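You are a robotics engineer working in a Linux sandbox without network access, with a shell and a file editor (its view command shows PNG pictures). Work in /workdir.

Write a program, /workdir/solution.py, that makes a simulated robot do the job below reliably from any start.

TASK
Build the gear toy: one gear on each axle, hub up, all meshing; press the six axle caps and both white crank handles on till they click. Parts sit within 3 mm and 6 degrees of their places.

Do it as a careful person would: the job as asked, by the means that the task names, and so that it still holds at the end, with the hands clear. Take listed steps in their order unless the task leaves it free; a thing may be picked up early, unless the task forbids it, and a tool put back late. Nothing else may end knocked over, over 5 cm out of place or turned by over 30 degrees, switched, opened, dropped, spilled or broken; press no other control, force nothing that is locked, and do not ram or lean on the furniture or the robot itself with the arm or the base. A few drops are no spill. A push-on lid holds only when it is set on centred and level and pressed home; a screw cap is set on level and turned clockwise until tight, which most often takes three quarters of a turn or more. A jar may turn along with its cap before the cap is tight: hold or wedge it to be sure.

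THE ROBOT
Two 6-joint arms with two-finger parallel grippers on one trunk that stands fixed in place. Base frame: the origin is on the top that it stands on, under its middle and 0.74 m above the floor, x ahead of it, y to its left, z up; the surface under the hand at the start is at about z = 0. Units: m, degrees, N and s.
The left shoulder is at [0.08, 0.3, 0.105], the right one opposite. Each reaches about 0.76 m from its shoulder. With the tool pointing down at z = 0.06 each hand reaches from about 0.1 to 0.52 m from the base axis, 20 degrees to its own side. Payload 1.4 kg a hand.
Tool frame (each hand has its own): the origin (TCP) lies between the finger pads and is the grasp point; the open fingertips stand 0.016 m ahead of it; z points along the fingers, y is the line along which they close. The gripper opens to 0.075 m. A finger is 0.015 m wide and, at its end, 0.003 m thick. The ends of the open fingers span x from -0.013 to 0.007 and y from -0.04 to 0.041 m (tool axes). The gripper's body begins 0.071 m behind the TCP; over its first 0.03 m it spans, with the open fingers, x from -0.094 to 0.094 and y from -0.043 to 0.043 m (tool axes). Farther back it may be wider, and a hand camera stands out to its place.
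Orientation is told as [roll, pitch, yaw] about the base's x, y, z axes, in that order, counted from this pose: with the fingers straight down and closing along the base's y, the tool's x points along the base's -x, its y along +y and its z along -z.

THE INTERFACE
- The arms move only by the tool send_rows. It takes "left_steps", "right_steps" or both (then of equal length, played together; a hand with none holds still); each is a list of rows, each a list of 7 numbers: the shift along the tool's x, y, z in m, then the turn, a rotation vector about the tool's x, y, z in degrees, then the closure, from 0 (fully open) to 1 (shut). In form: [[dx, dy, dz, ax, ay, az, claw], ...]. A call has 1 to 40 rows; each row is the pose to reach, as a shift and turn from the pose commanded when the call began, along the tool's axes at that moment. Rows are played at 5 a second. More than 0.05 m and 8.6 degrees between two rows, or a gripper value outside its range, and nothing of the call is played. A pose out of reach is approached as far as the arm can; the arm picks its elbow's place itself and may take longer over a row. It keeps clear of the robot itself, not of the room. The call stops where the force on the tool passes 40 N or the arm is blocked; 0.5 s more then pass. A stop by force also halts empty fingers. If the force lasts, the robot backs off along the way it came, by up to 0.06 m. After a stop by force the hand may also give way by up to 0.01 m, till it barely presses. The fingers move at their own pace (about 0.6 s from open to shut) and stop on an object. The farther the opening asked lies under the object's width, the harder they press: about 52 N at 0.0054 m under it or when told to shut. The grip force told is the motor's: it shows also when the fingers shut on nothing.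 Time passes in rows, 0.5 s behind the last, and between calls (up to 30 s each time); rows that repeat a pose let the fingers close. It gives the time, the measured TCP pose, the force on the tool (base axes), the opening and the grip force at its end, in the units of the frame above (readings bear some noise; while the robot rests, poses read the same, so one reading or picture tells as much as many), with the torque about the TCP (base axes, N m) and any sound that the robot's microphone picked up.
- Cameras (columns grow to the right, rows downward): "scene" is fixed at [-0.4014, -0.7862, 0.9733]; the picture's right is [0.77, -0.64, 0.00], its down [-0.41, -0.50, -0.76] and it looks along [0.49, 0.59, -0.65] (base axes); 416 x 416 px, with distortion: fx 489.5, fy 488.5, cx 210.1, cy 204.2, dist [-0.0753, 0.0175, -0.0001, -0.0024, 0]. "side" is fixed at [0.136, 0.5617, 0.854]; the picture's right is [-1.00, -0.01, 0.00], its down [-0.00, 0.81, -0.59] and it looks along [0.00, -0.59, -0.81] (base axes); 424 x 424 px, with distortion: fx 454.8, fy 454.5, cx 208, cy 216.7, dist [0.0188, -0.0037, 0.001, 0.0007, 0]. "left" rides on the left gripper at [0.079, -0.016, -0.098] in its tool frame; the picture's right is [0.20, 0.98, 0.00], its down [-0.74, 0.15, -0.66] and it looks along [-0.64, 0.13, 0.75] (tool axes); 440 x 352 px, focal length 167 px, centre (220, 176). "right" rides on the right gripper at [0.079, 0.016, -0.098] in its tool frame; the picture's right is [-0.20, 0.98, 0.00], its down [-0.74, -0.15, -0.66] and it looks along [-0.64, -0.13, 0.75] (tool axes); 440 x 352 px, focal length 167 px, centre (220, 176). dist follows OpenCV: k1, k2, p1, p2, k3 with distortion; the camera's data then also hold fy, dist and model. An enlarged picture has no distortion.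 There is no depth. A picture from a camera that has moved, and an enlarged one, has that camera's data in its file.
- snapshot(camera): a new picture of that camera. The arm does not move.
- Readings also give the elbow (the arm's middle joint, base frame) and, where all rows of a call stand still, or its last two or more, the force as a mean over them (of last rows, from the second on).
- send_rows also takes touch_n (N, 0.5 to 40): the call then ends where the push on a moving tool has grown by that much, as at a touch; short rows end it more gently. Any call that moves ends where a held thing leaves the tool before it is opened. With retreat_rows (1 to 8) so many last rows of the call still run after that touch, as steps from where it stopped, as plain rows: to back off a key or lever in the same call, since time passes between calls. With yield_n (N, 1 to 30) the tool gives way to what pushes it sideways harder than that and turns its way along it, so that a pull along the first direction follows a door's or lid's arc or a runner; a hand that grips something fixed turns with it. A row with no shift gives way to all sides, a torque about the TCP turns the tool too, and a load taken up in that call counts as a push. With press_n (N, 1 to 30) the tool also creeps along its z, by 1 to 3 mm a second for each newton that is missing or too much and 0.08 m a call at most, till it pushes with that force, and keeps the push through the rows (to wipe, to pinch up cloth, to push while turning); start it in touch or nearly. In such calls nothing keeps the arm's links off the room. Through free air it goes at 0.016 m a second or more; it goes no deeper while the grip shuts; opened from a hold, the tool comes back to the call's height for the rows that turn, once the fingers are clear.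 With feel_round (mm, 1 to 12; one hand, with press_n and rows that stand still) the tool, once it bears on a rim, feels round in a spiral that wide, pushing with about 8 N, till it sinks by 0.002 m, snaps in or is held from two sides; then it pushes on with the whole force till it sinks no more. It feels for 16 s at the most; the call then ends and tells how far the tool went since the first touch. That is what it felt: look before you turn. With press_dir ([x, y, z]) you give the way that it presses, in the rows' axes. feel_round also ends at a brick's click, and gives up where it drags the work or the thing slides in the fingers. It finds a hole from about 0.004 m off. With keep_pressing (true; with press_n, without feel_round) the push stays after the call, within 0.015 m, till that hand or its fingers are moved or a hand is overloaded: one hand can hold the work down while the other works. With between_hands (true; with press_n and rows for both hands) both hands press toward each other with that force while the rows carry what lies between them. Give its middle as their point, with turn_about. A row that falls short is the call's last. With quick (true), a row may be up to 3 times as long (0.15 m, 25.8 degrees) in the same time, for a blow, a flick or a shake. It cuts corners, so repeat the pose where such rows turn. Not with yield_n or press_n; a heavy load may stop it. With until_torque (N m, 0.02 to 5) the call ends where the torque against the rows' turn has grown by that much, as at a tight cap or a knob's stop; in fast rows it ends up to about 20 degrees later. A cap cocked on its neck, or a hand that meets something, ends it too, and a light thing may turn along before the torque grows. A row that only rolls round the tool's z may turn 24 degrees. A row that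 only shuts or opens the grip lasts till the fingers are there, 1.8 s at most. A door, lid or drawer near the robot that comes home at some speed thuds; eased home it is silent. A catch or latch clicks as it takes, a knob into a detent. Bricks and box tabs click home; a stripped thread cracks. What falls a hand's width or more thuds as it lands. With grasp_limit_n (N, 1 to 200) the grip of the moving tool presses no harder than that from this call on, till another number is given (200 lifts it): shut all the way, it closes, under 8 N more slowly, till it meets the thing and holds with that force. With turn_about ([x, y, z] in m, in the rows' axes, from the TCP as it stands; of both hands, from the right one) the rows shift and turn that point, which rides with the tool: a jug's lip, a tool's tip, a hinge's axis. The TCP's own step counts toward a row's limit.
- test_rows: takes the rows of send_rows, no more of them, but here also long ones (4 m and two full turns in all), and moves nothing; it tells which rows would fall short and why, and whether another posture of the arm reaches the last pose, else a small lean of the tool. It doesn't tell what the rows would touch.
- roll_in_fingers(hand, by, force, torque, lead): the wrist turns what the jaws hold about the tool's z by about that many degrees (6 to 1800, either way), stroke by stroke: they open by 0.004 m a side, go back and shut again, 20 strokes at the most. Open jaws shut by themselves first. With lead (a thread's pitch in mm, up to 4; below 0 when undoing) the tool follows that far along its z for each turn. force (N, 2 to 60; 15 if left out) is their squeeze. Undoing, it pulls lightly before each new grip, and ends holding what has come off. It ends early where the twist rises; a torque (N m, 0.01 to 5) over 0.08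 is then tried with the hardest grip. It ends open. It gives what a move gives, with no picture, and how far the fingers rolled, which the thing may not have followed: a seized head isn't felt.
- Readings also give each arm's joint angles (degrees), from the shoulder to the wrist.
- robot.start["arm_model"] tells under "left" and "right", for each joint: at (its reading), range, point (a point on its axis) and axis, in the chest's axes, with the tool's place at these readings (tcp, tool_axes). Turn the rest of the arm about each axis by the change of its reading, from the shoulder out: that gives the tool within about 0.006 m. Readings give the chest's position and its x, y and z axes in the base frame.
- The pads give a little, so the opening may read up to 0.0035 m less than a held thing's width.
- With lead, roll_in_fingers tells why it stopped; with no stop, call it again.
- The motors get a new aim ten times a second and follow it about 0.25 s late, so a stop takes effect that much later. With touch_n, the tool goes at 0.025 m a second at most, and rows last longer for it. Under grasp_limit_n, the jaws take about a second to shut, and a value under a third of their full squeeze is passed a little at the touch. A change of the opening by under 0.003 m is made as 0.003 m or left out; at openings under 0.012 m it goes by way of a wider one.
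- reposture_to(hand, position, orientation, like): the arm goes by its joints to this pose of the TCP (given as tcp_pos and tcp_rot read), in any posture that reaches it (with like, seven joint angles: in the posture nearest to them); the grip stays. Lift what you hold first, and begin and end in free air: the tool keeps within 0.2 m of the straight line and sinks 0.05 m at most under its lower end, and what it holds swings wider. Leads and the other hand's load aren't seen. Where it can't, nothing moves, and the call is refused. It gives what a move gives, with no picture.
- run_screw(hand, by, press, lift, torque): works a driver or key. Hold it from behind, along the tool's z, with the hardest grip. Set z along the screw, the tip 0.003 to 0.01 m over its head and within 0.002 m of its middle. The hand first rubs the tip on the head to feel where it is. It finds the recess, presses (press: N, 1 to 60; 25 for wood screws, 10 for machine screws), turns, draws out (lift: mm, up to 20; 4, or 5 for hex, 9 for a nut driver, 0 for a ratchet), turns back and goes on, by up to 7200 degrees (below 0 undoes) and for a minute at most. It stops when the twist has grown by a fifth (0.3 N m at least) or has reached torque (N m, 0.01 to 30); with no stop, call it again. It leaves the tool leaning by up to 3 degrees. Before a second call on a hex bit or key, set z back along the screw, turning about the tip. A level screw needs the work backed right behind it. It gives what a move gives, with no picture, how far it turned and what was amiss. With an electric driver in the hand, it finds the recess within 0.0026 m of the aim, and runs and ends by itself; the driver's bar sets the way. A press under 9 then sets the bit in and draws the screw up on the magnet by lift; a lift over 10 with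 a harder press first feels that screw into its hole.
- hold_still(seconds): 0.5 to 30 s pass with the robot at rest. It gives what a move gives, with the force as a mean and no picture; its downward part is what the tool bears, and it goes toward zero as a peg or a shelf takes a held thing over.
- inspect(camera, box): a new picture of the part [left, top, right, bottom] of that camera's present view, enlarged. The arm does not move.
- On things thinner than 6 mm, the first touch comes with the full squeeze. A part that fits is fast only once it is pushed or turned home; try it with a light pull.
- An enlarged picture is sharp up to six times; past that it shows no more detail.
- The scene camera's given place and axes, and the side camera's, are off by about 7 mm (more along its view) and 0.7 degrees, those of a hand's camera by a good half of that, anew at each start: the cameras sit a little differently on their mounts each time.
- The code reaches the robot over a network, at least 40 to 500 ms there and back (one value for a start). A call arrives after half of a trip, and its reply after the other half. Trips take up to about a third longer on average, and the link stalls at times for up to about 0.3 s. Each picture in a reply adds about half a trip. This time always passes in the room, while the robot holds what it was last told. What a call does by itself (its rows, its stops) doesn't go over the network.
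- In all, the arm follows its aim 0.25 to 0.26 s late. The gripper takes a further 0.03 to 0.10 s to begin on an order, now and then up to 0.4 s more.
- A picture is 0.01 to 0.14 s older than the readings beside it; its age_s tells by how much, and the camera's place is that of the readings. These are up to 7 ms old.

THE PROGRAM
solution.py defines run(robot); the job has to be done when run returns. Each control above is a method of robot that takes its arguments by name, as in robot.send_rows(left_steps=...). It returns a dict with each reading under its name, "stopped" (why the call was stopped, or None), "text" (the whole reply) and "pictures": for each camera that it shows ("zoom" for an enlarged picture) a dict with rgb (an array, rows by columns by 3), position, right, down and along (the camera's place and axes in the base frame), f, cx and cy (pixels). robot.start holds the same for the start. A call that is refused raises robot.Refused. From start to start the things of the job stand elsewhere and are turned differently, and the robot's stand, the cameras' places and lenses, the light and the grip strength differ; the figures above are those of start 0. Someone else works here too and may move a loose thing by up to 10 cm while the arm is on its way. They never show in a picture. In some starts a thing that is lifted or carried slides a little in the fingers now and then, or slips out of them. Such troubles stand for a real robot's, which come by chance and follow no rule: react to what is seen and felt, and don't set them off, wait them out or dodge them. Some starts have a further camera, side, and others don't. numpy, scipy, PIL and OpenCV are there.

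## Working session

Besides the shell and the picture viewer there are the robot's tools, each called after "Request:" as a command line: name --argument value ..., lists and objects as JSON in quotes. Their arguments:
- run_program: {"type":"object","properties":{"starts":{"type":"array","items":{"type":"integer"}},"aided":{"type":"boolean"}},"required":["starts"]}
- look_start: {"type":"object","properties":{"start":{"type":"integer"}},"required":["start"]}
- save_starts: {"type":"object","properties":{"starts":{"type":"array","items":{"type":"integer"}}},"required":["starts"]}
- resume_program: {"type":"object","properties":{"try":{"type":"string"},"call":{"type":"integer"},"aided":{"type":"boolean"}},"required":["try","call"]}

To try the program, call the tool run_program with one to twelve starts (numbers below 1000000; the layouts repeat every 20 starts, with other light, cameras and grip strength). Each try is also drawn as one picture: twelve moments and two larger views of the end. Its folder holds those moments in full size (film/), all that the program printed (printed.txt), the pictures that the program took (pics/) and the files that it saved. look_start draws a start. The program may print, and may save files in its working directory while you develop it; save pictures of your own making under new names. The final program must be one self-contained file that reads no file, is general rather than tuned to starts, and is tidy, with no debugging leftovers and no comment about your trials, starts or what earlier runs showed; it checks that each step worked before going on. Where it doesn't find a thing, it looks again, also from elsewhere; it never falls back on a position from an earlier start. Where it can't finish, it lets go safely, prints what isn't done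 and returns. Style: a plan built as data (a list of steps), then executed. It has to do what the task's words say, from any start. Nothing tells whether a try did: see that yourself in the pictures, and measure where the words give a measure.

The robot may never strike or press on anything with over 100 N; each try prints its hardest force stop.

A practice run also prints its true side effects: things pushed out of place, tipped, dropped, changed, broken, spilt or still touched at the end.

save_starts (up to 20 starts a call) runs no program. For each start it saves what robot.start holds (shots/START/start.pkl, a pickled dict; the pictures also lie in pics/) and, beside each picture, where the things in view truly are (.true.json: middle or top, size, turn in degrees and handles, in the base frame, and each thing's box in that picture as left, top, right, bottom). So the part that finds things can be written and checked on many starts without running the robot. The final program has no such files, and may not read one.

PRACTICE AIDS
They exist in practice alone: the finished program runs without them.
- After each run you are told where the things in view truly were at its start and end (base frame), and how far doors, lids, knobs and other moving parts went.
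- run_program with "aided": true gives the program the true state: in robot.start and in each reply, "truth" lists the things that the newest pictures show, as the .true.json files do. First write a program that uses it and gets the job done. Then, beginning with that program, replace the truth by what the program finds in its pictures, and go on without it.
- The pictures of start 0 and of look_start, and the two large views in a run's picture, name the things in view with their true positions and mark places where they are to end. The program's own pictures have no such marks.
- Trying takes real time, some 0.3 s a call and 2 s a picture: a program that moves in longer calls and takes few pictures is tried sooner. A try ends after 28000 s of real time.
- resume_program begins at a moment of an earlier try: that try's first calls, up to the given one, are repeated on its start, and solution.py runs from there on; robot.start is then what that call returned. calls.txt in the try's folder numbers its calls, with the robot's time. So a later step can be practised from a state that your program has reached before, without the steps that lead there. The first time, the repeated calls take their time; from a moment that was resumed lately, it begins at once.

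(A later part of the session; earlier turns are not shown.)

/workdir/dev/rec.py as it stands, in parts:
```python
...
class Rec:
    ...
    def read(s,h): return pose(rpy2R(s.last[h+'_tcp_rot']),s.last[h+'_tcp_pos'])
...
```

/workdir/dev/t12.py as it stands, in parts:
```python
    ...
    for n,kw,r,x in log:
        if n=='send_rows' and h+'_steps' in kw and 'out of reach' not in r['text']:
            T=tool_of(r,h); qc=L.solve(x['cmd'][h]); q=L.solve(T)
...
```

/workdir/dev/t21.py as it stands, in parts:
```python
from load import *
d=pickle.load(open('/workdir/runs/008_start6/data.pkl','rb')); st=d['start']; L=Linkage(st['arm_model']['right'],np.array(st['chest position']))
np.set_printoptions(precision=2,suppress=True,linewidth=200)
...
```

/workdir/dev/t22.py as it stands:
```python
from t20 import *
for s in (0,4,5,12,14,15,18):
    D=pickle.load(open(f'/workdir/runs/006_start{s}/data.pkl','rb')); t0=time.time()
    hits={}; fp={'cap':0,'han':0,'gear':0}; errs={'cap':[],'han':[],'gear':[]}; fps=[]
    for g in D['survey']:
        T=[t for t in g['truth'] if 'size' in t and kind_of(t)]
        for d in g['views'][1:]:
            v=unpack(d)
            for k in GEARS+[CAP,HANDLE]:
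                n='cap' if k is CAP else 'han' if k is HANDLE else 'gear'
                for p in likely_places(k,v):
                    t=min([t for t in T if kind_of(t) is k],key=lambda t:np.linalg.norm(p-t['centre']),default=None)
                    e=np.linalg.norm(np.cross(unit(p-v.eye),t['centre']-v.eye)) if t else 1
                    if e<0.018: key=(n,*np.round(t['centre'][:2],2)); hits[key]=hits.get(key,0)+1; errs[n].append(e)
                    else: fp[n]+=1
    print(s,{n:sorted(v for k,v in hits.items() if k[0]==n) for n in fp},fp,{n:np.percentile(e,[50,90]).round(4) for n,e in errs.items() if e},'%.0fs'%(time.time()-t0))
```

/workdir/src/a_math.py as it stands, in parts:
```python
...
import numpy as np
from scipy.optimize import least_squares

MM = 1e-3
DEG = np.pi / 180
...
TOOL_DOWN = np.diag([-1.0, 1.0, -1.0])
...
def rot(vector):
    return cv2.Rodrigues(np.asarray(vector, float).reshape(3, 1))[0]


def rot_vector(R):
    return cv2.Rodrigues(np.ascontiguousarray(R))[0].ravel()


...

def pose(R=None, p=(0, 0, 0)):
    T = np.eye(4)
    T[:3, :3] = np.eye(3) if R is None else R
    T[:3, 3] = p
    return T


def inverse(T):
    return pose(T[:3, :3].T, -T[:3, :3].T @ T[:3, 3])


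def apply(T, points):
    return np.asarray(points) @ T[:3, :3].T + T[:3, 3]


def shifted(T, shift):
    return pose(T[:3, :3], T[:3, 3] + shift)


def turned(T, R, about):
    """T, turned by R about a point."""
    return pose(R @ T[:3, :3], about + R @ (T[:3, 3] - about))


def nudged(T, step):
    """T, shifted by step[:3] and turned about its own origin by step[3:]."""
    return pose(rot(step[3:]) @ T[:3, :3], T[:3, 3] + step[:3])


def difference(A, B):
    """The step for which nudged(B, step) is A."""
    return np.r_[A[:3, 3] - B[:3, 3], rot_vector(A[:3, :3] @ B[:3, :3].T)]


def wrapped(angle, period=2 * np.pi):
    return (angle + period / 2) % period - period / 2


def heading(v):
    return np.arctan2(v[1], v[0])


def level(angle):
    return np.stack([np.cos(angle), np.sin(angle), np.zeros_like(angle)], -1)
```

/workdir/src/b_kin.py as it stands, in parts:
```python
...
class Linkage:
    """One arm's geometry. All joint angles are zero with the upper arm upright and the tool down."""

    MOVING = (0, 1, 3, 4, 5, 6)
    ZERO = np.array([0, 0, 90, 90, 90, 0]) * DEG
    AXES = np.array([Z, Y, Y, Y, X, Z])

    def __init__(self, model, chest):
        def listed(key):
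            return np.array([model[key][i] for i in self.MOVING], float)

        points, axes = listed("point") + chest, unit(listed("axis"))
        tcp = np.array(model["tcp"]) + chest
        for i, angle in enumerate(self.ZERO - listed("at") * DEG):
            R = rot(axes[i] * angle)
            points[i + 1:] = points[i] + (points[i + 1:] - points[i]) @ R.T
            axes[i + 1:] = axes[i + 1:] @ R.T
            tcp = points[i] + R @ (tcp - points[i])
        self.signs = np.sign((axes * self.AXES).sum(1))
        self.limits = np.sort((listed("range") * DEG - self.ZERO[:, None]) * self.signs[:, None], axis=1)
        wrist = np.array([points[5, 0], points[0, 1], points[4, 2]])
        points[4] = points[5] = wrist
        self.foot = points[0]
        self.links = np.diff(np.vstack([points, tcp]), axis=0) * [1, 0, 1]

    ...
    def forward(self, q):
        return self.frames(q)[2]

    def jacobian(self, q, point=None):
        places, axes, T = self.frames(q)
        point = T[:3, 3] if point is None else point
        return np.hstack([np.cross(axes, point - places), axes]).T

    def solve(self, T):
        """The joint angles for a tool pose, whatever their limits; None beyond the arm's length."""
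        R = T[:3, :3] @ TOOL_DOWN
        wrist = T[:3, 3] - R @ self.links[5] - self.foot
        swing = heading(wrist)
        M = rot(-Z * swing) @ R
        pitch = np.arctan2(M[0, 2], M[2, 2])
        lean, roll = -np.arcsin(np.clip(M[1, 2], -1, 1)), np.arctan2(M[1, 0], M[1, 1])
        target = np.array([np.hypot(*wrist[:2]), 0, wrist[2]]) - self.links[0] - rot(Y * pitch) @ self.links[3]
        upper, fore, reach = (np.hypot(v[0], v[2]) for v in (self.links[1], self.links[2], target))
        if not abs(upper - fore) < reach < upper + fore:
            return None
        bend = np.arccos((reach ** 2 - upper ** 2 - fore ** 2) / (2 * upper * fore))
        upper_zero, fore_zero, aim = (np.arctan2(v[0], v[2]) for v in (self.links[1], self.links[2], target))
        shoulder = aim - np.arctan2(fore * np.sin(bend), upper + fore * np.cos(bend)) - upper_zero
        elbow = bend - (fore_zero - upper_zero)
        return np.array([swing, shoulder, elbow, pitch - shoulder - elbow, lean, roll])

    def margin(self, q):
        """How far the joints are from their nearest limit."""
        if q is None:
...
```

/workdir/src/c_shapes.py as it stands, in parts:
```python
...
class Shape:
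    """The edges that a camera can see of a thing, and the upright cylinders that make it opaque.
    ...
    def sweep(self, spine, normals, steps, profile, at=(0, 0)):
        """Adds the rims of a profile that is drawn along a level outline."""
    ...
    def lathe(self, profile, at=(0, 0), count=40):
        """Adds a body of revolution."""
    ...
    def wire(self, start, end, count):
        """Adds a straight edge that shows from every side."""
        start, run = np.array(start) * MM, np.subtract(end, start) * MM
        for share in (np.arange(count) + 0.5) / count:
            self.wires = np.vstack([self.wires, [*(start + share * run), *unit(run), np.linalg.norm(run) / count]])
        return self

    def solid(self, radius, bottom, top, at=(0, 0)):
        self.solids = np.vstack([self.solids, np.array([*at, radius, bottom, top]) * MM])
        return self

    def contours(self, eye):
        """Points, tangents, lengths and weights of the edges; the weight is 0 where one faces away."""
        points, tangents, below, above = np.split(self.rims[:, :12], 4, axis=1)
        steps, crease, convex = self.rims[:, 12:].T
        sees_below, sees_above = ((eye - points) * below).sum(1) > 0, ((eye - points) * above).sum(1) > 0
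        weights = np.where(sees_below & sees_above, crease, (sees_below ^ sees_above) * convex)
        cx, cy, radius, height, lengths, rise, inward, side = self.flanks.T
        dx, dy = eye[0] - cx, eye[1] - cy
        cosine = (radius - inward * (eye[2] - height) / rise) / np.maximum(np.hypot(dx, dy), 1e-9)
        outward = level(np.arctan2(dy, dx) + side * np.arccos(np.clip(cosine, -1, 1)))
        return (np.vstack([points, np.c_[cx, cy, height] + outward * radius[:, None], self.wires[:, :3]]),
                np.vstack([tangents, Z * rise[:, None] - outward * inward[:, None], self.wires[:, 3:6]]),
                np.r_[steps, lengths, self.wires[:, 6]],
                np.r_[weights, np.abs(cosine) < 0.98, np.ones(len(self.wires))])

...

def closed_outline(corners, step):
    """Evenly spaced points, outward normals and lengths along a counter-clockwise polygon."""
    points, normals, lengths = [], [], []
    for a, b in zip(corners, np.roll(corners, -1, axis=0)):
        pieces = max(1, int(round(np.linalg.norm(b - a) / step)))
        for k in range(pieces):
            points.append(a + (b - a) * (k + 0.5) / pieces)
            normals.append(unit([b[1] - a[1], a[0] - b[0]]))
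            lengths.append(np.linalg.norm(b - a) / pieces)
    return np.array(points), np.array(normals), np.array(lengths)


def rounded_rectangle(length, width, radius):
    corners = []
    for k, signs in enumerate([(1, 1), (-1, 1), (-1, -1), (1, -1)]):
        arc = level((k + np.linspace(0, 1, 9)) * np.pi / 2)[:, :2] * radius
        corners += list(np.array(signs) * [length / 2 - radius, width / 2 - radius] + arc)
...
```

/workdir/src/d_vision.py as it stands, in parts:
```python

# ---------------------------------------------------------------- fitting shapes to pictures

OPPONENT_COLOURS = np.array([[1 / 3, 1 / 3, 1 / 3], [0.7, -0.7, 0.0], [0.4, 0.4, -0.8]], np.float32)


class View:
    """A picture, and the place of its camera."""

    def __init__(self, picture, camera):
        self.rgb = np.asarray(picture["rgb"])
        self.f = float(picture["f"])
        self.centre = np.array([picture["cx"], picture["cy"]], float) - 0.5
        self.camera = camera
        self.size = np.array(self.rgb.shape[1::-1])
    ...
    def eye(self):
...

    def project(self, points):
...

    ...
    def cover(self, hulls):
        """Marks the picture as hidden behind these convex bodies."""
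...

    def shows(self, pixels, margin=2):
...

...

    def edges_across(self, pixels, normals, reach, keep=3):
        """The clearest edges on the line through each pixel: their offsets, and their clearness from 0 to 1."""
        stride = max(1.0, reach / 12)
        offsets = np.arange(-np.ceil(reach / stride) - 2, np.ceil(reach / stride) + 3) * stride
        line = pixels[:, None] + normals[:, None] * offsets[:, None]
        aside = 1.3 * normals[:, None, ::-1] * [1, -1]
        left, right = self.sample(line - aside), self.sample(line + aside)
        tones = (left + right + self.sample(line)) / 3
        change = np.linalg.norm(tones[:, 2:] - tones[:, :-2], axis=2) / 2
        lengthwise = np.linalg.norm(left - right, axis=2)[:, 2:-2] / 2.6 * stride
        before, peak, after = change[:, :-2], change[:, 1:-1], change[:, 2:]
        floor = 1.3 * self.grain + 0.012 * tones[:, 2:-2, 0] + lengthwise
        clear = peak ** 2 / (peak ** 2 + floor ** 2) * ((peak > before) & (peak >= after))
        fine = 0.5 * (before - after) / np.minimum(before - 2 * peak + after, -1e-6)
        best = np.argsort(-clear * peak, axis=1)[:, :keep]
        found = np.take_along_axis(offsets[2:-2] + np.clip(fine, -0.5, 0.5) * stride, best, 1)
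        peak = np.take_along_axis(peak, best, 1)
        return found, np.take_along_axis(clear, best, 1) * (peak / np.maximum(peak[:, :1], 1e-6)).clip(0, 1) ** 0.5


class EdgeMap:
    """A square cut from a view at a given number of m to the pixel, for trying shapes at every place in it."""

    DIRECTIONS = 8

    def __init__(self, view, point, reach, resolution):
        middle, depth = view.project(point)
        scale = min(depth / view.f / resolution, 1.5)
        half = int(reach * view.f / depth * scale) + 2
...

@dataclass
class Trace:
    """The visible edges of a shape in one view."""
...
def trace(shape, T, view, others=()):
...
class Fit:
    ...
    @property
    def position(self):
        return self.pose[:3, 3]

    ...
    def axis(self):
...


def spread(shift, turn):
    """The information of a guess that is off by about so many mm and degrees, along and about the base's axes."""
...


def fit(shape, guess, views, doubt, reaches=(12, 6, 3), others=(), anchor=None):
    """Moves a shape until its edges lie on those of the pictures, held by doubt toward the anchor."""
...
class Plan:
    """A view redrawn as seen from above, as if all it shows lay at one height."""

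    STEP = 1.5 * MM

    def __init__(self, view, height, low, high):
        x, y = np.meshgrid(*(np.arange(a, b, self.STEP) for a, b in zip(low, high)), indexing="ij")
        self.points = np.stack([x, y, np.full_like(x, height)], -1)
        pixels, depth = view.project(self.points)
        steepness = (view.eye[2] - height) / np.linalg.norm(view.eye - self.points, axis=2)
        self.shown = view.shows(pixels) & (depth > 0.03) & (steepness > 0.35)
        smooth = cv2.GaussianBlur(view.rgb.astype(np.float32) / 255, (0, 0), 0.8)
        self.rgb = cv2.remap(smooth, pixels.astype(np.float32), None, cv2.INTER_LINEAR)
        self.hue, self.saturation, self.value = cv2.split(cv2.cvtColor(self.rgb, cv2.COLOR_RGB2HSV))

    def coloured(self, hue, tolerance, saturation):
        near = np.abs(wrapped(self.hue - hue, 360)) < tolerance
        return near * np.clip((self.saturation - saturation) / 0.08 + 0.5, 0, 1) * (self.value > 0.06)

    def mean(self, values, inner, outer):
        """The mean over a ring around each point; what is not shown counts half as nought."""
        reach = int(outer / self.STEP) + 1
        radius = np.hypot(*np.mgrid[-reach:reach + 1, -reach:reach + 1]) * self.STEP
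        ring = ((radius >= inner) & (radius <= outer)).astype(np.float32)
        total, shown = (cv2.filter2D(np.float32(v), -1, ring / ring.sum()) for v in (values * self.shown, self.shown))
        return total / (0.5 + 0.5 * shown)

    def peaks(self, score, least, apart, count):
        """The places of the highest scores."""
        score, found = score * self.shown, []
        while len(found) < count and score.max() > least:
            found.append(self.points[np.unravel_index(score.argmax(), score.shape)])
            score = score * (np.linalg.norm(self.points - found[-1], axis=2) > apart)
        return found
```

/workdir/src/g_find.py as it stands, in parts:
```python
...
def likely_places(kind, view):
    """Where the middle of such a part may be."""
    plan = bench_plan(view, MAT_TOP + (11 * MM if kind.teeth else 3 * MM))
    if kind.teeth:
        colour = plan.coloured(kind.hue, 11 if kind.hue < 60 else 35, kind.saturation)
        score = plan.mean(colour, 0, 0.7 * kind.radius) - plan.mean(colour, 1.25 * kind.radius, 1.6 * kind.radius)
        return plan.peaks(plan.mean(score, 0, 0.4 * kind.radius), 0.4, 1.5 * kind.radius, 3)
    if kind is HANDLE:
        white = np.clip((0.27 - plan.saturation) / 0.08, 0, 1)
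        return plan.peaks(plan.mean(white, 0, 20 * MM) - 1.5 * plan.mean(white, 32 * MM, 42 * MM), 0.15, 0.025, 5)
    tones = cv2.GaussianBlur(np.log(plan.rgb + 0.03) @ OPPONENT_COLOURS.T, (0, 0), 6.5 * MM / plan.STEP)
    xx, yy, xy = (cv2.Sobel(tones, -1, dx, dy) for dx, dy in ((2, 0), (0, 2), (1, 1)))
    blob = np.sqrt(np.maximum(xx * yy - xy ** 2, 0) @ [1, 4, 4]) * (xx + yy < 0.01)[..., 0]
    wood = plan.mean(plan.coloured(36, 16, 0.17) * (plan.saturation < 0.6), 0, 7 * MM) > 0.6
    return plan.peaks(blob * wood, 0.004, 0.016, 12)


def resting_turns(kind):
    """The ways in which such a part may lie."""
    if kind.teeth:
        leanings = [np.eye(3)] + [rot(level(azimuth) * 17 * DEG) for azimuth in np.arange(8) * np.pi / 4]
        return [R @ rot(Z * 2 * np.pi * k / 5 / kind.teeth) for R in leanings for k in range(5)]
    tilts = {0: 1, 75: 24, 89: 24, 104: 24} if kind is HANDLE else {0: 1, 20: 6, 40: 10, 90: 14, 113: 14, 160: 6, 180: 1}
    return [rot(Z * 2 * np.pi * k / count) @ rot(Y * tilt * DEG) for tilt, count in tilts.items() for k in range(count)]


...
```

```bash
cd /workdir; python - <<'E'
s=open('src/d_vision.py').read()
a=s.index('class EdgeMap'); b=s.index('@dataclass\nclass Trace')
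s=s[:a]+'''def edge_clearness(tones, grain):
    """For each of a few directions, how clearly an edge runs across it near each pixel, from 0 to 1."""
    dx, dy = cv2.Sobel(tones, -1, 1, 0) / 8, cv2.Sobel(tones, -1, 0, 1) / 8
    maps = []
    for c, s, _ in level(np.arange(DIRECTIONS) * np.pi / DIRECTIONS).astype(np.float32):
        across, lengthwise = np.linalg.norm(c * dx + s * dy, axis=2), np.linalg.norm(c * dy - s * dx, axis=2)
        floor = grain + 0.015 * tones[..., 0] + 1.5 * lengthwise
        clear = across ** 2 / (across ** 2 + floor ** 2 + 1e-6) * (across > 0.75 * cv2.dilate(across, None))
        maps.append(cv2.GaussianBlur(cv2.dilate(clear, None), (0, 0), 0.8))
    return np.float32(maps)


class EdgeMap:
    """A square cut from a view at a given number of m to the pixel, for trying shapes at every place in it."""

    UNKNOWN = np.float32(0.4)

    def __init__(self, view, point, reach, resolution):
        middle, depth = view.project(point)
        scale = min(depth / view.f / resolution, 1.5)
        half = int(reach * view.f / depth * scale) + 2
        warp, size = np.c_[np.eye(2) * scale, half - middle * scale], (2 * half + 1, 2 * half + 1)
        rgb = cv2.GaussianBlur(view.rgb, (0, 0), max(0.45 / scale - 0.3, 0.01))
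        cx, cy = warp @ [*view.centre, 1] + 0.5
        rgb = cv2.warpAffine(rgb, warp, size, borderMode=cv2.BORDER_REPLICATE)
        self.view = View(dict(rgb=rgb, f=view.f * scale, cx=cx, cy=cy), view.camera)
        self.view.covered = cv2.warpAffine(view.covered, warp, size, flags=cv2.INTER_NEAREST, borderValue=1)
        self.maps = np.where(self.view.covered, self.UNKNOWN, edge_clearness(self.view.tones, view.grain * min(scale, 1)))

    def best_shift(self, shape, T, error, others=()):
        """How well the shape matches at its best place within the error, and the shift there in pixels."""
        seen = trace(shape, T, self.view, others)
        reach = int(error * self.view.f / self.view.project(T[:3, 3])[1]) + 1
        padded = np.pad(self.maps, ((0, 0), (reach, reach), (reach, reach)), constant_values=self.UNKNOWN)
        windows = np.lib.stride_tricks.sliding_window_view(padded, (2 * reach + 1, 2 * reach + 1), (1, 2))
        direction = np.round(np.arctan2(*seen.normals.T[::-1]) * DIRECTIONS / np.pi).astype(int) % DIRECTIONS
        column, row = np.round(seen.pixels).astype(int).T
        scores = np.tensordot(seen.weights.astype(np.float32), windows[direction, row, column] - 0.45, 1)
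        return float(scores.max()), np.array(np.unravel_index(scores.argmax(), scores.shape))[::-1] - reach


'''+s[b:]
s=s.replace("[0.4, 0.4, -0.8]], np.float32)\n","[0.4, 0.4, -0.8]], np.float32)\nDIRECTIONS = 8\n")
s=s.replace("STEP = 1.5 * MM","STEP = 1.2 * MM")
s=s.replace("        self.rgb = cv2.remap(smooth, pixels.astype(np.float32), None, cv2.INTER_LINEAR)\n","        self.rgb = cv2.remap(smooth, pixels.astype(np.float32), None, cv2.INTER_LINEAR, borderMode=cv2.BORDER_REPLICATE)\n        self.grain = view.grain\n")
s=s.replace('''    def peaks(self''','''    def roundness(self, radius):
        """How much of a circle around each point runs along edges."""
        maps = edge_clearness(255 * self.rgb @ OPPONENT_COLOURS.T, 0.7 * self.grain) * self.shown
        shifts = np.round(level(np.arange(2 * DIRECTIONS) * np.pi / DIRECTIONS) * radius / self.STEP).astype(int)
        return np.mean([np.roll(maps[k % DIRECTIONS], (dy, dx), (0, 1)) for k, (dx, dy, _) in enumerate(shifts)], axis=0)

    def peaks(self''')
open('src/d_vision.py','w').write(s)
s=open('src/g_find.py').read()
a=s.index('    tones = cv2.GaussianBlur(np.log'); b=s.index('def resting_turns')
s=s[:a]+'''    wood = plan.mean(plan.coloured(36, 18, 0.15) * (plan.saturation < 0.62), 0, 7 * MM) > 0.6
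    return plan.peaks(plan.roundness(kind.radius - 0.5 * MM) * wood, 0.4, 0.014, 8)


'''+s[b:]
open('src/g_find.py','w').write(s)
E
cd dev; python t22.py
```

```text
0 {'cap': [4, 5, 5, 8, 11, 11], 'han': [6, 7], 'gear': [3, 4, 5, 5, 6, 6]} {'cap': 173, 'han': 58, 'gear': 34} {'cap': array([0.0048, 0.0089]), 'han': array([0.0077, 0.0163]), 'gear': array([0.007 , 0.0145])} 10s
4 {'cap': [4, 10, 10, 10, 11, 15], 'han': [4, 8], 'gear': [3, 4, 5, 6, 6, 7]} {'cap': 156, 'han': 52, 'gear': 33} {'cap': array([0.0031, 0.0143]), 'han': array([0.0057, 0.0146]), 'gear': array([0.0064, 0.0137])} 10s
5 {'cap': [6, 9, 9, 10, 12, 13], 'han': [6, 8], 'gear': [3, 4, 5, 5, 5, 5]} {'cap': 176, 'han': 36, 'gear': 37} {'cap': array([0.0064, 0.014 ]), 'han': array([0.0047, 0.0088]), 'gear': array([0.0047, 0.0116])} 10s
12 {'cap': [4, 8, 10, 10, 11, 13], 'han': [4, 8], 'gear': [3, 4, 5, 5, 5, 7]} {'cap': 169, 'han': 50, 'gear': 34} {'cap': array([0.0088, 0.0152]), 'han': array([0.0046, 0.0078]), 'gear': array([0.01  , 0.0134])} 10s
14 {'cap': [5, 5, 7, 9, 12, 12], 'han': [3, 10], 'gear': [3, 4, 5, 5, 6, 6]} {'cap': 163, 'han': 56, 'gear': 38} {'cap': array([0.0038, 0.0144]), 'han': array([0.0073, 0.0164]), 'gear': array([0.0076, 0.013 ])} 10s
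15 {'cap': [5, 6, 9, 11, 12, 21], 'han': [4, 7], 'gear': [2, 3, 4, 5, 6, 6]} {'cap': 144, 'han': 82, 'gear': 33} {'cap': array([0.0065, 0.0152]), 'han': array([0.0061, 0.0154]), 'gear': array([0.009 , 0.0129])} 10s
18 {'cap': [6, 11, 12, 12, 14, 14], 'han': [4, 9], 'gear': [1, 2, 3, 4, 5, 5, 5]} {'cap': 158, 'han': 55, 'gear': 31} {'cap': array([0.0056, 0.0137]), 'han': array([0.0104, 0.0149]), 'gear': array([0.0076, 0.0127])} 10s
```

View /workdir/start0/pics/000_scene.png

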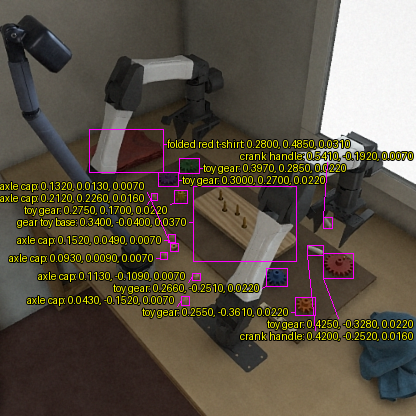

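```bash
cd /workdir; python - <<'E'
s=open('src/a_math.py').read()
s=s.replace('''def pose(R=None, p=(0, 0, 0)):''','''def axis_turns(angles):
    """Poses that are turned about z."""
    return np.array([pose(rot(Z * angle)) for angle in angles])


def pose(R=None, p=(0, 0, 0)):''')
s=s.replace('''def shifted(T, shift):
    return pose(T[:3, :3], T[:3, 3] + shift)
''','''def shifted(T, shift):
    T = np.array(T)
    T[..., :3, 3] += shift
    return T
''')
open('src/a_math.py','w').write(s)
s=open('src/b_kin.py').read()
a=s.index('    def solve(self')
s=s[:a]+'''    def solve(self, T):
        """The joint angles for tool poses, whatever their limits; the arm is stretched toward what lies too far."""
        R = T[..., :3, :3] @ TOOL_DOWN
        x, y, z = np.moveaxis(T[..., :3, 3] - R @ self.links[5] - self.foot, -1, 0)
        swing = np.arctan2(y, x)
        c, s = np.cos(swing)[..., None], np.sin(swing)[..., None]
        ahead, aside = c * R[..., 0, :] + s * R[..., 1, :], c * R[..., 1, :] - s * R[..., 0, :]
        pitch = np.arctan2(ahead[..., 2], R[..., 2, 2])
        lean, roll = -np.arcsin(np.clip(aside[..., 2], -1, 1)), np.arctan2(aside[..., 0], aside[..., 1])
        riser, upper, fore, neck = self.links[:4, 2] + 1j * self.links[:4, 0]
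        target = z + 1j * np.hypot(x, y) - riser - np.exp(1j * pitch) * neck
        bend = np.arccos(np.clip((abs(target) ** 2 - abs(upper) ** 2 - abs(fore) ** 2) / abs(2 * upper * fore), -1, 1))
        elbow = bend - np.angle(fore / upper)
        shoulder = np.angle(target / (upper + fore * np.exp(1j * elbow)))
        return np.stack([swing, shoulder, elbow, pitch - shoulder - elbow, lean, roll], -1)

    def margin(self, q):
        """How far the joints are from their nearest limit."""
        return np.minimum(q - self.limits[:, 0], self.limits[:, 1] - q).min(-1)
'''
s=s.replace('''        wrist = np.array([points[5, 0]''','''        self.limits[2, 0] = self.STRETCHED
        wrist = np.array([points[5, 0]''')
s=s.replace('''    AXES = np.array([Z, Y, Y, Y, X, Z])
''','''    AXES = np.array([Z, Y, Y, Y, X, Z])
    STRETCHED = -58 * DEG
''')
s=s.replace("self.signs = np.sign","signs = np.sign").replace("self.signs[:, None]","signs[:, None]")
open('src/b_kin.py','w').write(s)

s=open('src/c_shapes.py').read()
s=s.replace('''    def contours(self, eye):''','''    def add(self, other, at):
        """Adds another shape, shifted to a point."""
        x, y, z = at
        self.rims = np.vstack([self.rims, other.rims + np.r_[at, np.zeros(12)]])
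        self.flanks = np.vstack([self.flanks, other.flanks + [x, y, 0, z, 0, 0, 0, 0]])
        self.solids = np.vstack([self.solids, other.solids + [x, y, 0, z, z]])
        return self

    def contours(self, eye):''')
s=s.replace('''def closed_outline''','''class Hulls:
    """Convex bodies that hide what lies behind them."""

    def __init__(self, bodies):
        self.faces = [ConvexHull(corners).equations for corners in bodies]

    def hides(self, points, eye, grow):
        hidden = np.zeros(len(points), bool)
        for faces in self.faces:
            start, end = points @ faces[:, :3].T + faces[:, 3] - grow, faces[:, :3] @ eye + faces[:, 3] - grow
            crossing = start / np.where(np.abs(start - end) < 1e-9, 1e-9, start - end)
            enter, leave = np.where(start > end, crossing, 0).max(1), np.where(start <= end, crossing, 1).min(1)
            hidden |= np.maximum(enter, 0) < np.minimum(leave, 1)
        return hidden


def closed_outline''')
open('src/c_shapes.py','w').write(s)
s=open('src/a_math.py').read()
s=s.replace("from scipy.optimize import least_squares\n","from scipy.optimize import least_squares\nfrom scipy.spatial import ConvexHull\n")
open('src/a_math.py','w').write(s)

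s=open('src/d_vision.py').read()
a=s.index('    def coloured(self'); b=s.index('    def mean(self')
s=s[:a]+s[b:]
s=s.replace("        self.hue, self.saturation, self.value = cv2.split(cv2.cvtColor(self.rgb, cv2.COLOR_RGB2HSV))\n","        self.hsv = cv2.cvtColor(self.rgb, cv2.COLOR_RGB2HSV)\n")
s=s.replace('''class View:''','''@dataclass
class Colour:
    hue: float
    tolerance: float
    palest: float
    richest: float = 2.0

    def share_in(self, hsv):
        hue, saturation, value = np.moveaxis(hsv, -1, 0)
        inside = np.minimum(saturation - self.palest, self.richest - saturation)
        return (np.abs(wrapped(hue - self.hue, 360)) <= self.tolerance) * np.clip(inside / 0.08 + 0.5, 0, 1) * (value > 0.06)


class View:''')
s=s.replace('''    def edges_across(''','''    def shows_colour(self, points, colour):
        """The share of these points at which the picture has the colour."""
        pixels = self.project(points)[0]
        column, row = np.round(pixels[self.shows(pixels)]).astype(int).T
        if not len(row):
            return 0.0
        rgb = cv2.blur(self.rgb, (3, 3))[None, row, column].astype(np.float32) / 255
        return colour.share_in(cv2.cvtColor(rgb, cv2.COLOR_RGB2HSV)).mean()

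    def edges_across(''')
open('src/d_vision.py','w').write(s)
E
cat > src/e_kit.py <<'E'


# ---------------------------------------------------------------- the kit and the gripper (sizes in mm)

def slab_shape(size, profile, step):
    return Shape().sweep(*closed_outline(rounded_rectangle(*size), step), profile)


MAT_SIZE = (312, 766, 0.5)
MAT_TOP = 9 * MM
MAT_SHAPE = slab_shape(MAT_SIZE, [(-1, -9, 0), (0, -9, 0.7), (0, 0, 0.7), (-1, 0, 0)], 4)

# The toy's base has its origin in the middle of the board's top.
BOARD_SIZE = (324, 136, 26)
BOARD_LEVEL = 30 * MM
BASE_SHAPE = slab_shape(BOARD_SIZE, [(-9, -20, 0), (-3.9, -19.6, 0), (0, -15.7, 0), (0, -3.9, 0), (-1.2, -1.2, 0),
                                     (-3.9, 0, 0), (-9, 0, 0)], 3)
AXLES = np.array([(117.42, -15.79, 0), (73.67, 5.49, 0), (26.39, -17.62, 0),
                  (-26.10, 3.60, 0), (-63.19, -12.92, 0), (-109.65, 11.77, 0)]) * MM
WASHER_TOP, AXLE_RADIUS, AXLE_TOP = 1.1, 3.93, 35.9
AXLE_SHAPE = Shape().lathe([(0, 0, 0), (7.9, 0, 1), (7.9, WASHER_TOP, 0), (AXLE_RADIUS, WASHER_TOP, 0), (AXLE_RADIUS, 26.9, 0),
                            (2.97, 29.3, 0), (2.97, 34.25, 0), (1.9, AXLE_TOP, 0.5), (0, AXLE_TOP, 0)], count=24)
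BRASS = Colour(40, 12, 0.56)

DISC_TOP, HUB_RADIUS, HUB_TOP = 11.5, 9.5, 25.75
HUB_PROFILE = [(HUB_RADIUS + 1, DISC_TOP, 0), (HUB_RADIUS, DISC_TOP, 0.2), (HUB_RADIUS, HUB_TOP - 0.35, 0),
               (HUB_RADIUS - 0.35, HUB_TOP, 0.7), (4.27, HUB_TOP, 1), (4.27, 20, 0)]
HUB_SHAPE = Shape().lathe(HUB_PROFILE)
PIN_AT, PIN_RADIUS, PIN_TOP = (21.75, 0), 2.67, 21.7
PIN_PROFILE = [(3.7, DISC_TOP, 0), (PIN_RADIUS, DISC_TOP, 1), (PIN_RADIUS, 19.8, 0), (1.86, PIN_TOP, 0.7), (0, PIN_TOP, 0)]
PIN_SHAPE = Shape().lathe(PIN_PROFILE, PIN_AT, 16)
CAP_SEAT, HANDLE_SEAT = 27.5, 12.0


@dataclass(eq=False)
class Kind:
    """A kind of part. Its origin is the middle of its underside, where its hole begins; z is its axis."""
    name: str
    colour: Colour
    shape: Shape
    bodies: list  # cylinders (x, y, radius, bottom, top) that enclose it
    width: float  # between the fingers
    grip: tuple  # the best height for the pads, the lowest for the fingertips, and how far these pass the axis
    travel: float  # from the top of its axle or pin down to its seat
    teeth: int = 0
    crank: bool = False

    def __post_init__(self):
        self.bodies, self.grip = np.array(self.bodies, float) * MM, np.array(self.grip) * MM
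        self.width, self.travel = self.width * MM, self.travel * MM
        self.radius, self.height = self.bodies[:, 2].max(), self.bodies[:, 4].max()
        self.size = np.hypot(2 * self.radius, self.height)
        ring = level(np.arange(24) * np.pi / 12)
        self.outline = np.vstack([ring * r + [x, y, z] for x, y, r, *ends in self.bodies for z in ends])

    def middle(self, T):
        return apply(T, Z * self.height / 2)


def gear_kind(name, teeth, colour, crank=False):
    pitch = 2 * teeth
    root, tip = pitch - 5.1, pitch + 3.25
    flank = [(root, 2.25), (pitch - 1.2, 2.42), (pitch + 1.1, 2.1), (tip, 0.83)]
    tooth = np.array([(r, -w, 0) for r, w in flank] + [(r, w, 0) for r, w in flank[::-1]])
    turns = [rot(Z * 2 * np.pi * k / teeth) for k in range(teeth)]
    corners = np.vstack([tooth @ R.T for R in turns])[:, :2]
    shape = Shape().sweep(*closed_outline(corners, 2.4), [(-1, 0, 0), (0, 0, 0), (0, DISC_TOP, 0.6), (-1, DISC_TOP, 0)])
    shape.solid(root, 0, DISC_TOP).lathe([(4.27, 6, 0), (4.27, 0, 1), (5, 0, 0)]).lathe(HUB_PROFILE)
    for R, (inward, width) in itertools.product(turns, [(3.7, 2.1), (1.1, 2.1), (-1.3, 1.5)]):
        shape.solid(width, 0, DISC_TOP, R[:2, 0] * (pitch - inward))
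    bodies = [(0, 0, tip, 0, DISC_TOP), (0, 0, HUB_RADIUS, DISC_TOP, HUB_TOP)]
    if crank:
        shape.lathe(PIN_PROFILE, PIN_AT, 16)
        bodies.append((*PIN_AT, PIN_RADIUS, DISC_TOP, PIN_TOP))
    return Kind(name, colour, shape, bodies, 2 * HUB_RADIUS, (18, DISC_TOP + 1.5, 5), AXLE_TOP - WASHER_TOP, teeth, crank)


GEARS = [gear_kind("red gear", 18, Colour(3, 11, 0.4), True), gear_kind("green gear", 16, Colour(125, 35, 0.25), True),
         gear_kind("purple gear", 14, Colour(273, 30, 0.22)), gear_kind("blue gear", 12, Colour(217, 25, 0.3)),
         gear_kind("orange gear", 10, Colour(22, 11, 0.55)), gear_kind("yellow gear", 8, Colour(45, 11, 0.55))]
CAP = Kind("axle cap", Colour(36, 18, 0.15, 0.62),
           Shape().lathe([(3.1, 6, 0), (3.1, 0.8, 0.8), (3.9, 0, 0.2), (9.3, 0, 0.3), (9.58, 0.3, 0.6), (9.58, 8.2, 0.5),
                          (8.0, 12.2, 0.5), (4, 14, 0), (0, 14.2, 0)], count=48),
           [(0, 0, 9.6, 0, 8.2), (0, 0, 7.5, 8.2, 13.5)], 19.2, (4.1, 0.3, 5), AXLE_TOP - CAP_SEAT)
HANDLE = Kind("crank handle", Colour(0, 180, -1, 0.24),
              Shape().lathe([(2.8, 6, 0), (2.8, 0.8, 0.8), (3.85, 0, 0.4), (5.8, 0, 0.7), (6.2, 0.44, 0), (6.29, 10, 0.3),
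                             (7.22, 39.45, 0), (4.02, 43.8, 0.5), (0, 43.8, 0)], count=32),
              [(0, 0, 6.3, 0, 16), (0, 0, 7.0, 16, 43)], 14.0, (30, 20, 2.5), PIN_TOP - HANDLE_SEAT)


def gear_train():
    """The order of the gears along the axles in which each pair's pitch circles best match their spacing."""
    spacings = np.linalg.norm(np.diff(AXLES, axis=0), axis=1) / MM
    return min(itertools.permutations(GEARS),
               key=lambda train: sum(abs(2 * (a.teeth + b.teeth) - s) for a, b, s in zip(train, train[1:], spacings)))


TRAIN = gear_train()

# One finger in the tool's axes, y counted outward from its pad: rings of corners from the tip to the root.
FINGER_RINGS = np.array([[(5.22, 0, 14.23), (5.22, 2.83, 14.23), (-7.1, 2.83, 13.96), (-7.1, 0, 13.96)],
                         [(5.58, 0, -13.13), (5.58, 7.55, -13.13), (-26.8, 7.55, -13.13), (-26.8, 0, -13.13)],
                         [(5.75, 0, -50.37), (5.75, 23.04, -50.37), (-54, 23.04, -50.37), (-54, 0, -50.37)],
                         [(6, 0, -72), (6, 23.5, -72), (-70, 23.5, -72), (-70, 0, -72)]])
FINGERTIP = np.array([-1, 0, 14.2]) * MM
FINGERTIP_HALF_WIDTH = 6.2 * MM
GRIPPER_BODY = np.array(list(itertools.product((-94, 12), (-52, 52), (-62, -150)))) * MM
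OPEN = 75 * MM


def finger_rings(gap):
    """Both fingers' rings at this opening, in m."""
    return np.array([(FINGER_RINGS * MM + Y * gap / 2) * [1, side, 1] for side in (-1, 1)])


def finger_pieces(gap):
    return [rings[k:k + 2].reshape(-1, 3) for rings in finger_rings(gap) for k in range(3)]


def fingers_shape(gap, eye):
    """The fingers' edges that stand out against the background from this eye."""
    shape = Shape()
    for tip, middle, root, _ in finger_rings(gap) / MM:
        shape.wire(tip[0], tip[1], 3).wire(tip[1], middle[1], 16).wire(middle[1], root[1], 16)
        if (tip[0, 1] - eye[1] / MM) * np.sign(tip[1, 1]) > 8:
            shape.wire(tip[0], tip[3], 8).wire(tip[3], (middle[3] + root[3]) / 2, 24)
    return shape


def gripper_points(gap):
    """Points all over the gripper and its camera, in the tool's axes."""
    points = []
    for rings, (k, rows) in itertools.product(finger_rings(gap), enumerate((9, 6, 2))):
        for a, b, c, d in np.linspace(rings[k], rings[k + 1], rows, endpoint=False):
            points += [np.linspace(a, d, 5 + k), np.linspace(b, c, 5 + k)]
    plate = itertools.product(np.linspace(-94, 6, 8), np.linspace(-50, 50, 8), (-71, -90))
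    camera = itertools.product((65, 79, 93), (-30, -15, 0, 15, 30), (-84, -112))
    motor = [30 * ring + [-44, 0, z] for ring in level(np.arange(8) * np.pi / 4) for z in (-120, -155, -190)]
    stalk = np.linspace((0, 0, -110), (65, 0, -110), 5)
    return np.vstack(points + [np.array([*plate, *camera, *motor, *stalk]) * MM])
E
cat > src/f_arm.py <<'E'


# ---------------------------------------------------------------- one arm

class Trouble(Exception):
    """A step did not go as planned."""


def camera_pose(picture):
    u, _, vt = np.linalg.svd(np.array([picture["right"], picture["down"], picture["along"]], float).T)
    return pose(u @ vt, picture["position"])


class Arm:
    """An arm with its camera. Poses are those of the tool as it truly stands, by the calibration.

    The joints are springs with friction: a joint's command has to lead its goal by its slack, the
    way it moves, and by more where it is to press.
    """

    ROW_SHIFT, ROW_TURN = 0.045, 8 * DEG
    STIFFNESS = np.array([80, 80, 80, 10, 10, 10])
    SLACK = np.array([0.22, 0.55, 0.45, 0.3, 0.35, 0.42]) * DEG
    RUN_UP = np.array([0.8, 2.4, 1.8, 1.6, 1.2, 1.5]) * DEG
    # How far the joints' zeros, the foot's pose and the tool's pose may differ from the readings.
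    ERROR_SPREAD = np.r_[np.array([0.5, 0.7, 0.7, 2.5, 2, 2.5]) * DEG, np.array([10, 6, 3]) * MM,
                         np.array([0.7, 0.7, 0.5]) * DEG, np.full(3, 0.7 * MM), np.full(3, 0.5 * DEG)]

    def __init__(self, robot, name):
        self.robot, self.name = robot, name
        self.linkage = Linkage(robot.start["arm_model"][name], np.array(robot.start["chest position"]))
        self.side = np.sign(self.linkage.foot[1])
        self.set_errors(np.zeros(18))
        self.claw, self.clicks = 0.0, 0
        self.take_reading(robot.start)
        self.goal, self.command, self.bias, self.adrift = self.q, self.q, np.zeros(6), True
        picture = robot.start["pictures"][name]
        self.mount = self.listed_mount = inverse(self.linkage.forward(self.q)) @ camera_pose(picture)
        self.lens = View(picture, self.mount)

    # -- where the tool is

    def set_errors(self, errors):
        self.zeros = errors[:6]
        self.stand = shifted(turned(np.eye(4), rot(errors[9:12]), self.linkage.foot), errors[6:9])
        self.flange = nudged(np.eye(4), errors[12:])

    def place(self, q):
        return self.stand @ self.linkage.forward(q + self.zeros) @ self.flange

    def joints(self, T):
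        return self.linkage.solve(inverse(self.stand) @ T @ inverse(self.flange)) - self.zeros

    @property
    def tool(self):
        return self.place(self.q)

    def take_reading(self, reply):
        roll, pitch, yaw = np.array(reply[f"{self.name}_tcp_rot"]) * DEG
        R = rot(Z * yaw) @ rot(Y * pitch) @ rot(X * roll) @ TOOL_DOWN
        self.q = self.linkage.solve(pose(R, reply[f"{self.name}_tcp_pos"]))
        self.gap = reply[f"{self.name}_finger_gap"]
        self.clicks += "click" in reply["text"]
        self.reply = reply  #dev

    def aimed(self, point, tilt, spin=0.0, at=(0, 0, 0)):
        """The pose that has the tool's point `at` on the point, the fingers tilted away from the shoulder."""
        R = rot(Z * (heading(point - self.linkage.foot) + spin)) @ rot(-Y * tilt) @ TOOL_DOWN
        return pose(R, point - R @ np.array(at, float))

    def around_shoulder(self, inward, radius, height):
        """The point so many degrees toward the other arm from straight ahead of this one."""
        return self.linkage.foot * [1, 1, 0] + radius * level(-self.side * inward * DEG) + Z * height

    # -- pictures

    def look(self, at=None, zoom=1.0):
        """A picture, enlarged around a point."""
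        size = self.lens.size
        self.lens.camera = self.tool @ self.mount
        middle = size / 2 if at is None else self.lens.project(at)[0] + 0.5
        half = size / 2 / zoom
        middle = np.clip(middle, half, size - half)
        box = [float(v) for v in (*(middle - half), *(middle + half))]
        picture = self.robot.inspect(camera=self.name, box=box)["pictures"]["zoom"]
        self.q = self.linkage.solve(camera_pose(picture) @ inverse(self.listed_mount))
        view = View(picture, self.tool @ self.mount)
        view.cover([apply(self.tool, piece) for piece in finger_pieces(self.gap) + [GRIPPER_BODY]])
        return view

    def look_closely(self, point, radius):
        """A picture that is just filled by a ball around the point."""
        self.lens.camera = self.tool @ self.mount
        pixels = self.lens.project(point + radius * np.vstack([np.eye(3), -np.eye(3)]) @ self.lens.camera[:3, :3].T)[0]
        return self.look(point, float(np.clip((self.lens.size / np.ptp(pixels, axis=0)).min(), 1, 6)))

    def find_mount(self):
        """Measures how the camera sits on the gripper, from the fingers in its pictures."""
        self.listed_mount = inverse(self.linkage.forward(self.q)) @ camera_pose(
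            self.robot.snapshot(camera=self.name)["pictures"][self.name])
        views = [self.look(), self.look(self.tool[:3, 3], 2.5)]
        for view in views:
            view.camera = self.listed_mount
            view.covered[:] = 0
        shape, doubt = fingers_shape(self.gap, self.listed_mount[:3, 3]), spread(3, 0.4)
        guesses = [pose(p=shift * 4 * MM) for shift in np.vstack([0 * X, np.eye(3), -np.eye(3)])]
        fits = [fit(shape, guess, views[:1], doubt, (14, 10, 7, 4), anchor=np.eye(4)) for guess in guesses]
        best = fit(shape, max(fits, key=lambda f: f.support).pose, views, doubt, (6, 4, 3, 2), anchor=np.eye(4))
        self.mount = inverse(best.pose) @ self.listed_mount
        return best.share > 0.5

    # -- moves

    def rows(self, commands):
        origin = inverse(self.linkage.forward(self.command))
        steps = [origin @ self.linkage.forward(q) for q in commands]
        return {f"{self.name}_steps": [[*map(float, (*T[:3, 3], *rot_vector(T[:3, :3]) / DEG)), self.claw] for T in steps]}

    def allows(self, commands):
        """Whether the robot would play these commands in full."""
        picks = np.unique(np.linspace(0, len(commands) - 1, 40).round().astype(int))
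        return not self.robot.test_rows(**self.rows([commands[k] for k in picks]))[f"{self.name} hand would fall short"]

    def play(self, commands):
        """Commands these joint angles, one a row."""
        for first in range(0, len(commands), 40):
            reply = self.robot.send_rows(**self.rows(commands[first:first + 40]))
            self.take_reading(reply)
            if reply["stopped"] or "out of reach" in reply["text"]:
                self.goal, self.command, self.adrift = self.q, self.q, True
                note("STOP", reply["stopped"], reply["text"][-250:])  #dev
                raise Trouble(f"the {self.name} arm was stopped")
            self.command = commands[:first + 40][-1]

    def through(self, *stations, pace=1.0):
        """Commands that lead through these joint angles, within the limits of a row."""
        commands = [self.command]
        for station in stations:
            count, excess = 0, 2
            while excess > 1:
                count = max(count + 1, int(count * excess))
                path = np.linspace(commands[-1], station, count + 1)
                poses = [self.linkage.forward(q) for q in path]
                steps = np.array([difference(a, b) for a, b in zip(poses[1:], poses)]).reshape(-1, 2, 3)
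                excess = (np.linalg.norm(steps, axis=2) / [self.ROW_SHIFT, self.ROW_TURN]).max() / pace
            commands += list(path[1:])
        return commands[1:]

    def move(self, *goals, pace=1.0):
        """Goes roughly through these joint angles."""
        stations = [goal + self.bias for goal in goals]
        self.play(self.through(*stations, stations[-1], pace=pace))
        self.goal = goals[-1]

    def anchor(self):
        """Tells the robot the commanded pose outright, where it is not known exactly. Needs free air."""
        if self.adrift:
            T = self.linkage.forward(self.goal)
            R = T[:3, :3] @ TOOL_DOWN
            angles = np.array([np.arctan2(R[2, 1], R[2, 2]), -np.arcsin(R[2, 0]), heading(R[:, 0])]) / DEG
            self.take_reading(self.robot.reposture_to(hand=self.name, position=T[:3, 3].tolist(), orientation=angles.tolist()))
            self.command, self.bias, self.adrift = self.goal, np.zeros(6), False

    def settle(self, T, point=FINGERTIP, tolerance=0.6 * MM, tries=4):
        """Brings a point of the tool to where the pose has it. The joints arrive the way they turn to go on down."""
        self.goal = self.joints(T)
        way = np.where(self.joints(shifted(T, -Z * 5 * MM)) - self.goal < -0.02 * DEG, -1, 1)
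        for attempt in range(tries):
            end = self.goal + self.bias + way * self.SLACK
            self.play(self.through(*[end - way * self.RUN_UP * share for share in (1, 1, 0.5, 0.2, 0.05, 0, 0)], pace=0.5))
            miss = apply(self.tool, point) - apply(T, point)
            note("  settle", miss / MM, (self.q - self.goal) / DEG, level=2)  #dev
            if np.linalg.norm(miss * [1, 1, 0.4]) < tolerance:
                break
            self.bias = np.clip(self.bias + (self.goal - self.q) * (0.5 if attempt else 0.8), -2 * DEG, 2 * DEG)

    def glide(self, T, step=2 * MM):
        """Moves the tool along a straight line, by so much a row."""
        start, lead = self.place(self.goal), self.command - self.goal
        run, goal = difference(T, start), self.joints(T)
        count = int(np.ceil(max(np.linalg.norm(run[:3]) / step, np.linalg.norm(run[3:]) * 0.06 / step, 1)))
        moving = np.abs(goal - self.goal) > 0.08 * DEG
        lead = np.where(moving & ((lead - self.bias) * (goal - self.goal) < 0), self.bias + np.sign(goal - self.goal) * self.SLACK, lead)
        commands = [self.joints(nudged(start, run * k / count)) + lead for k in range(1, count + 1)]
        self.play(self.through(*commands, commands[-1]))
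        self.goal = goal

    def shortfall(self):
        """How far above its goal the fingertips have stayed."""
        return (apply(self.tool, FINGERTIP) - apply(self.place(self.goal), FINGERTIP))[2]

    def relax(self):
        """Makes the place where the tool is its goal, so that it no longer presses."""
        self.goal = self.q
        self.play(self.through(self.goal + self.bias, self.goal + self.bias, pace=0.25))

    def push(self, force, point):
        """Presses with this force at a point of the tool, without turning the tool."""
        J = self.linkage.jacobian(self.goal, apply(self.linkage.forward(self.goal), point))[:3]
        give = J.T @ force / self.STIFFNESS
        end = self.goal + self.bias + give + np.clip(give, -self.SLACK, self.SLACK)
        self.play(self.through(end, end, pace=0.2))

    def set_gap(self, *gaps):
        """Moves the fingers through these openings and waits for them."""
        claws = [float(np.clip(1 - gap / OPEN, 0, 1)) for gap in gaps]
        rows = [[0.0] * 6 + [claw] for claw in claws + claws[-1:]]
        self.claw = claws[-1]
        self.take_reading(self.robot.send_rows(**{f"{self.name}_steps": rows}))
E
```

```text
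(no output)
```

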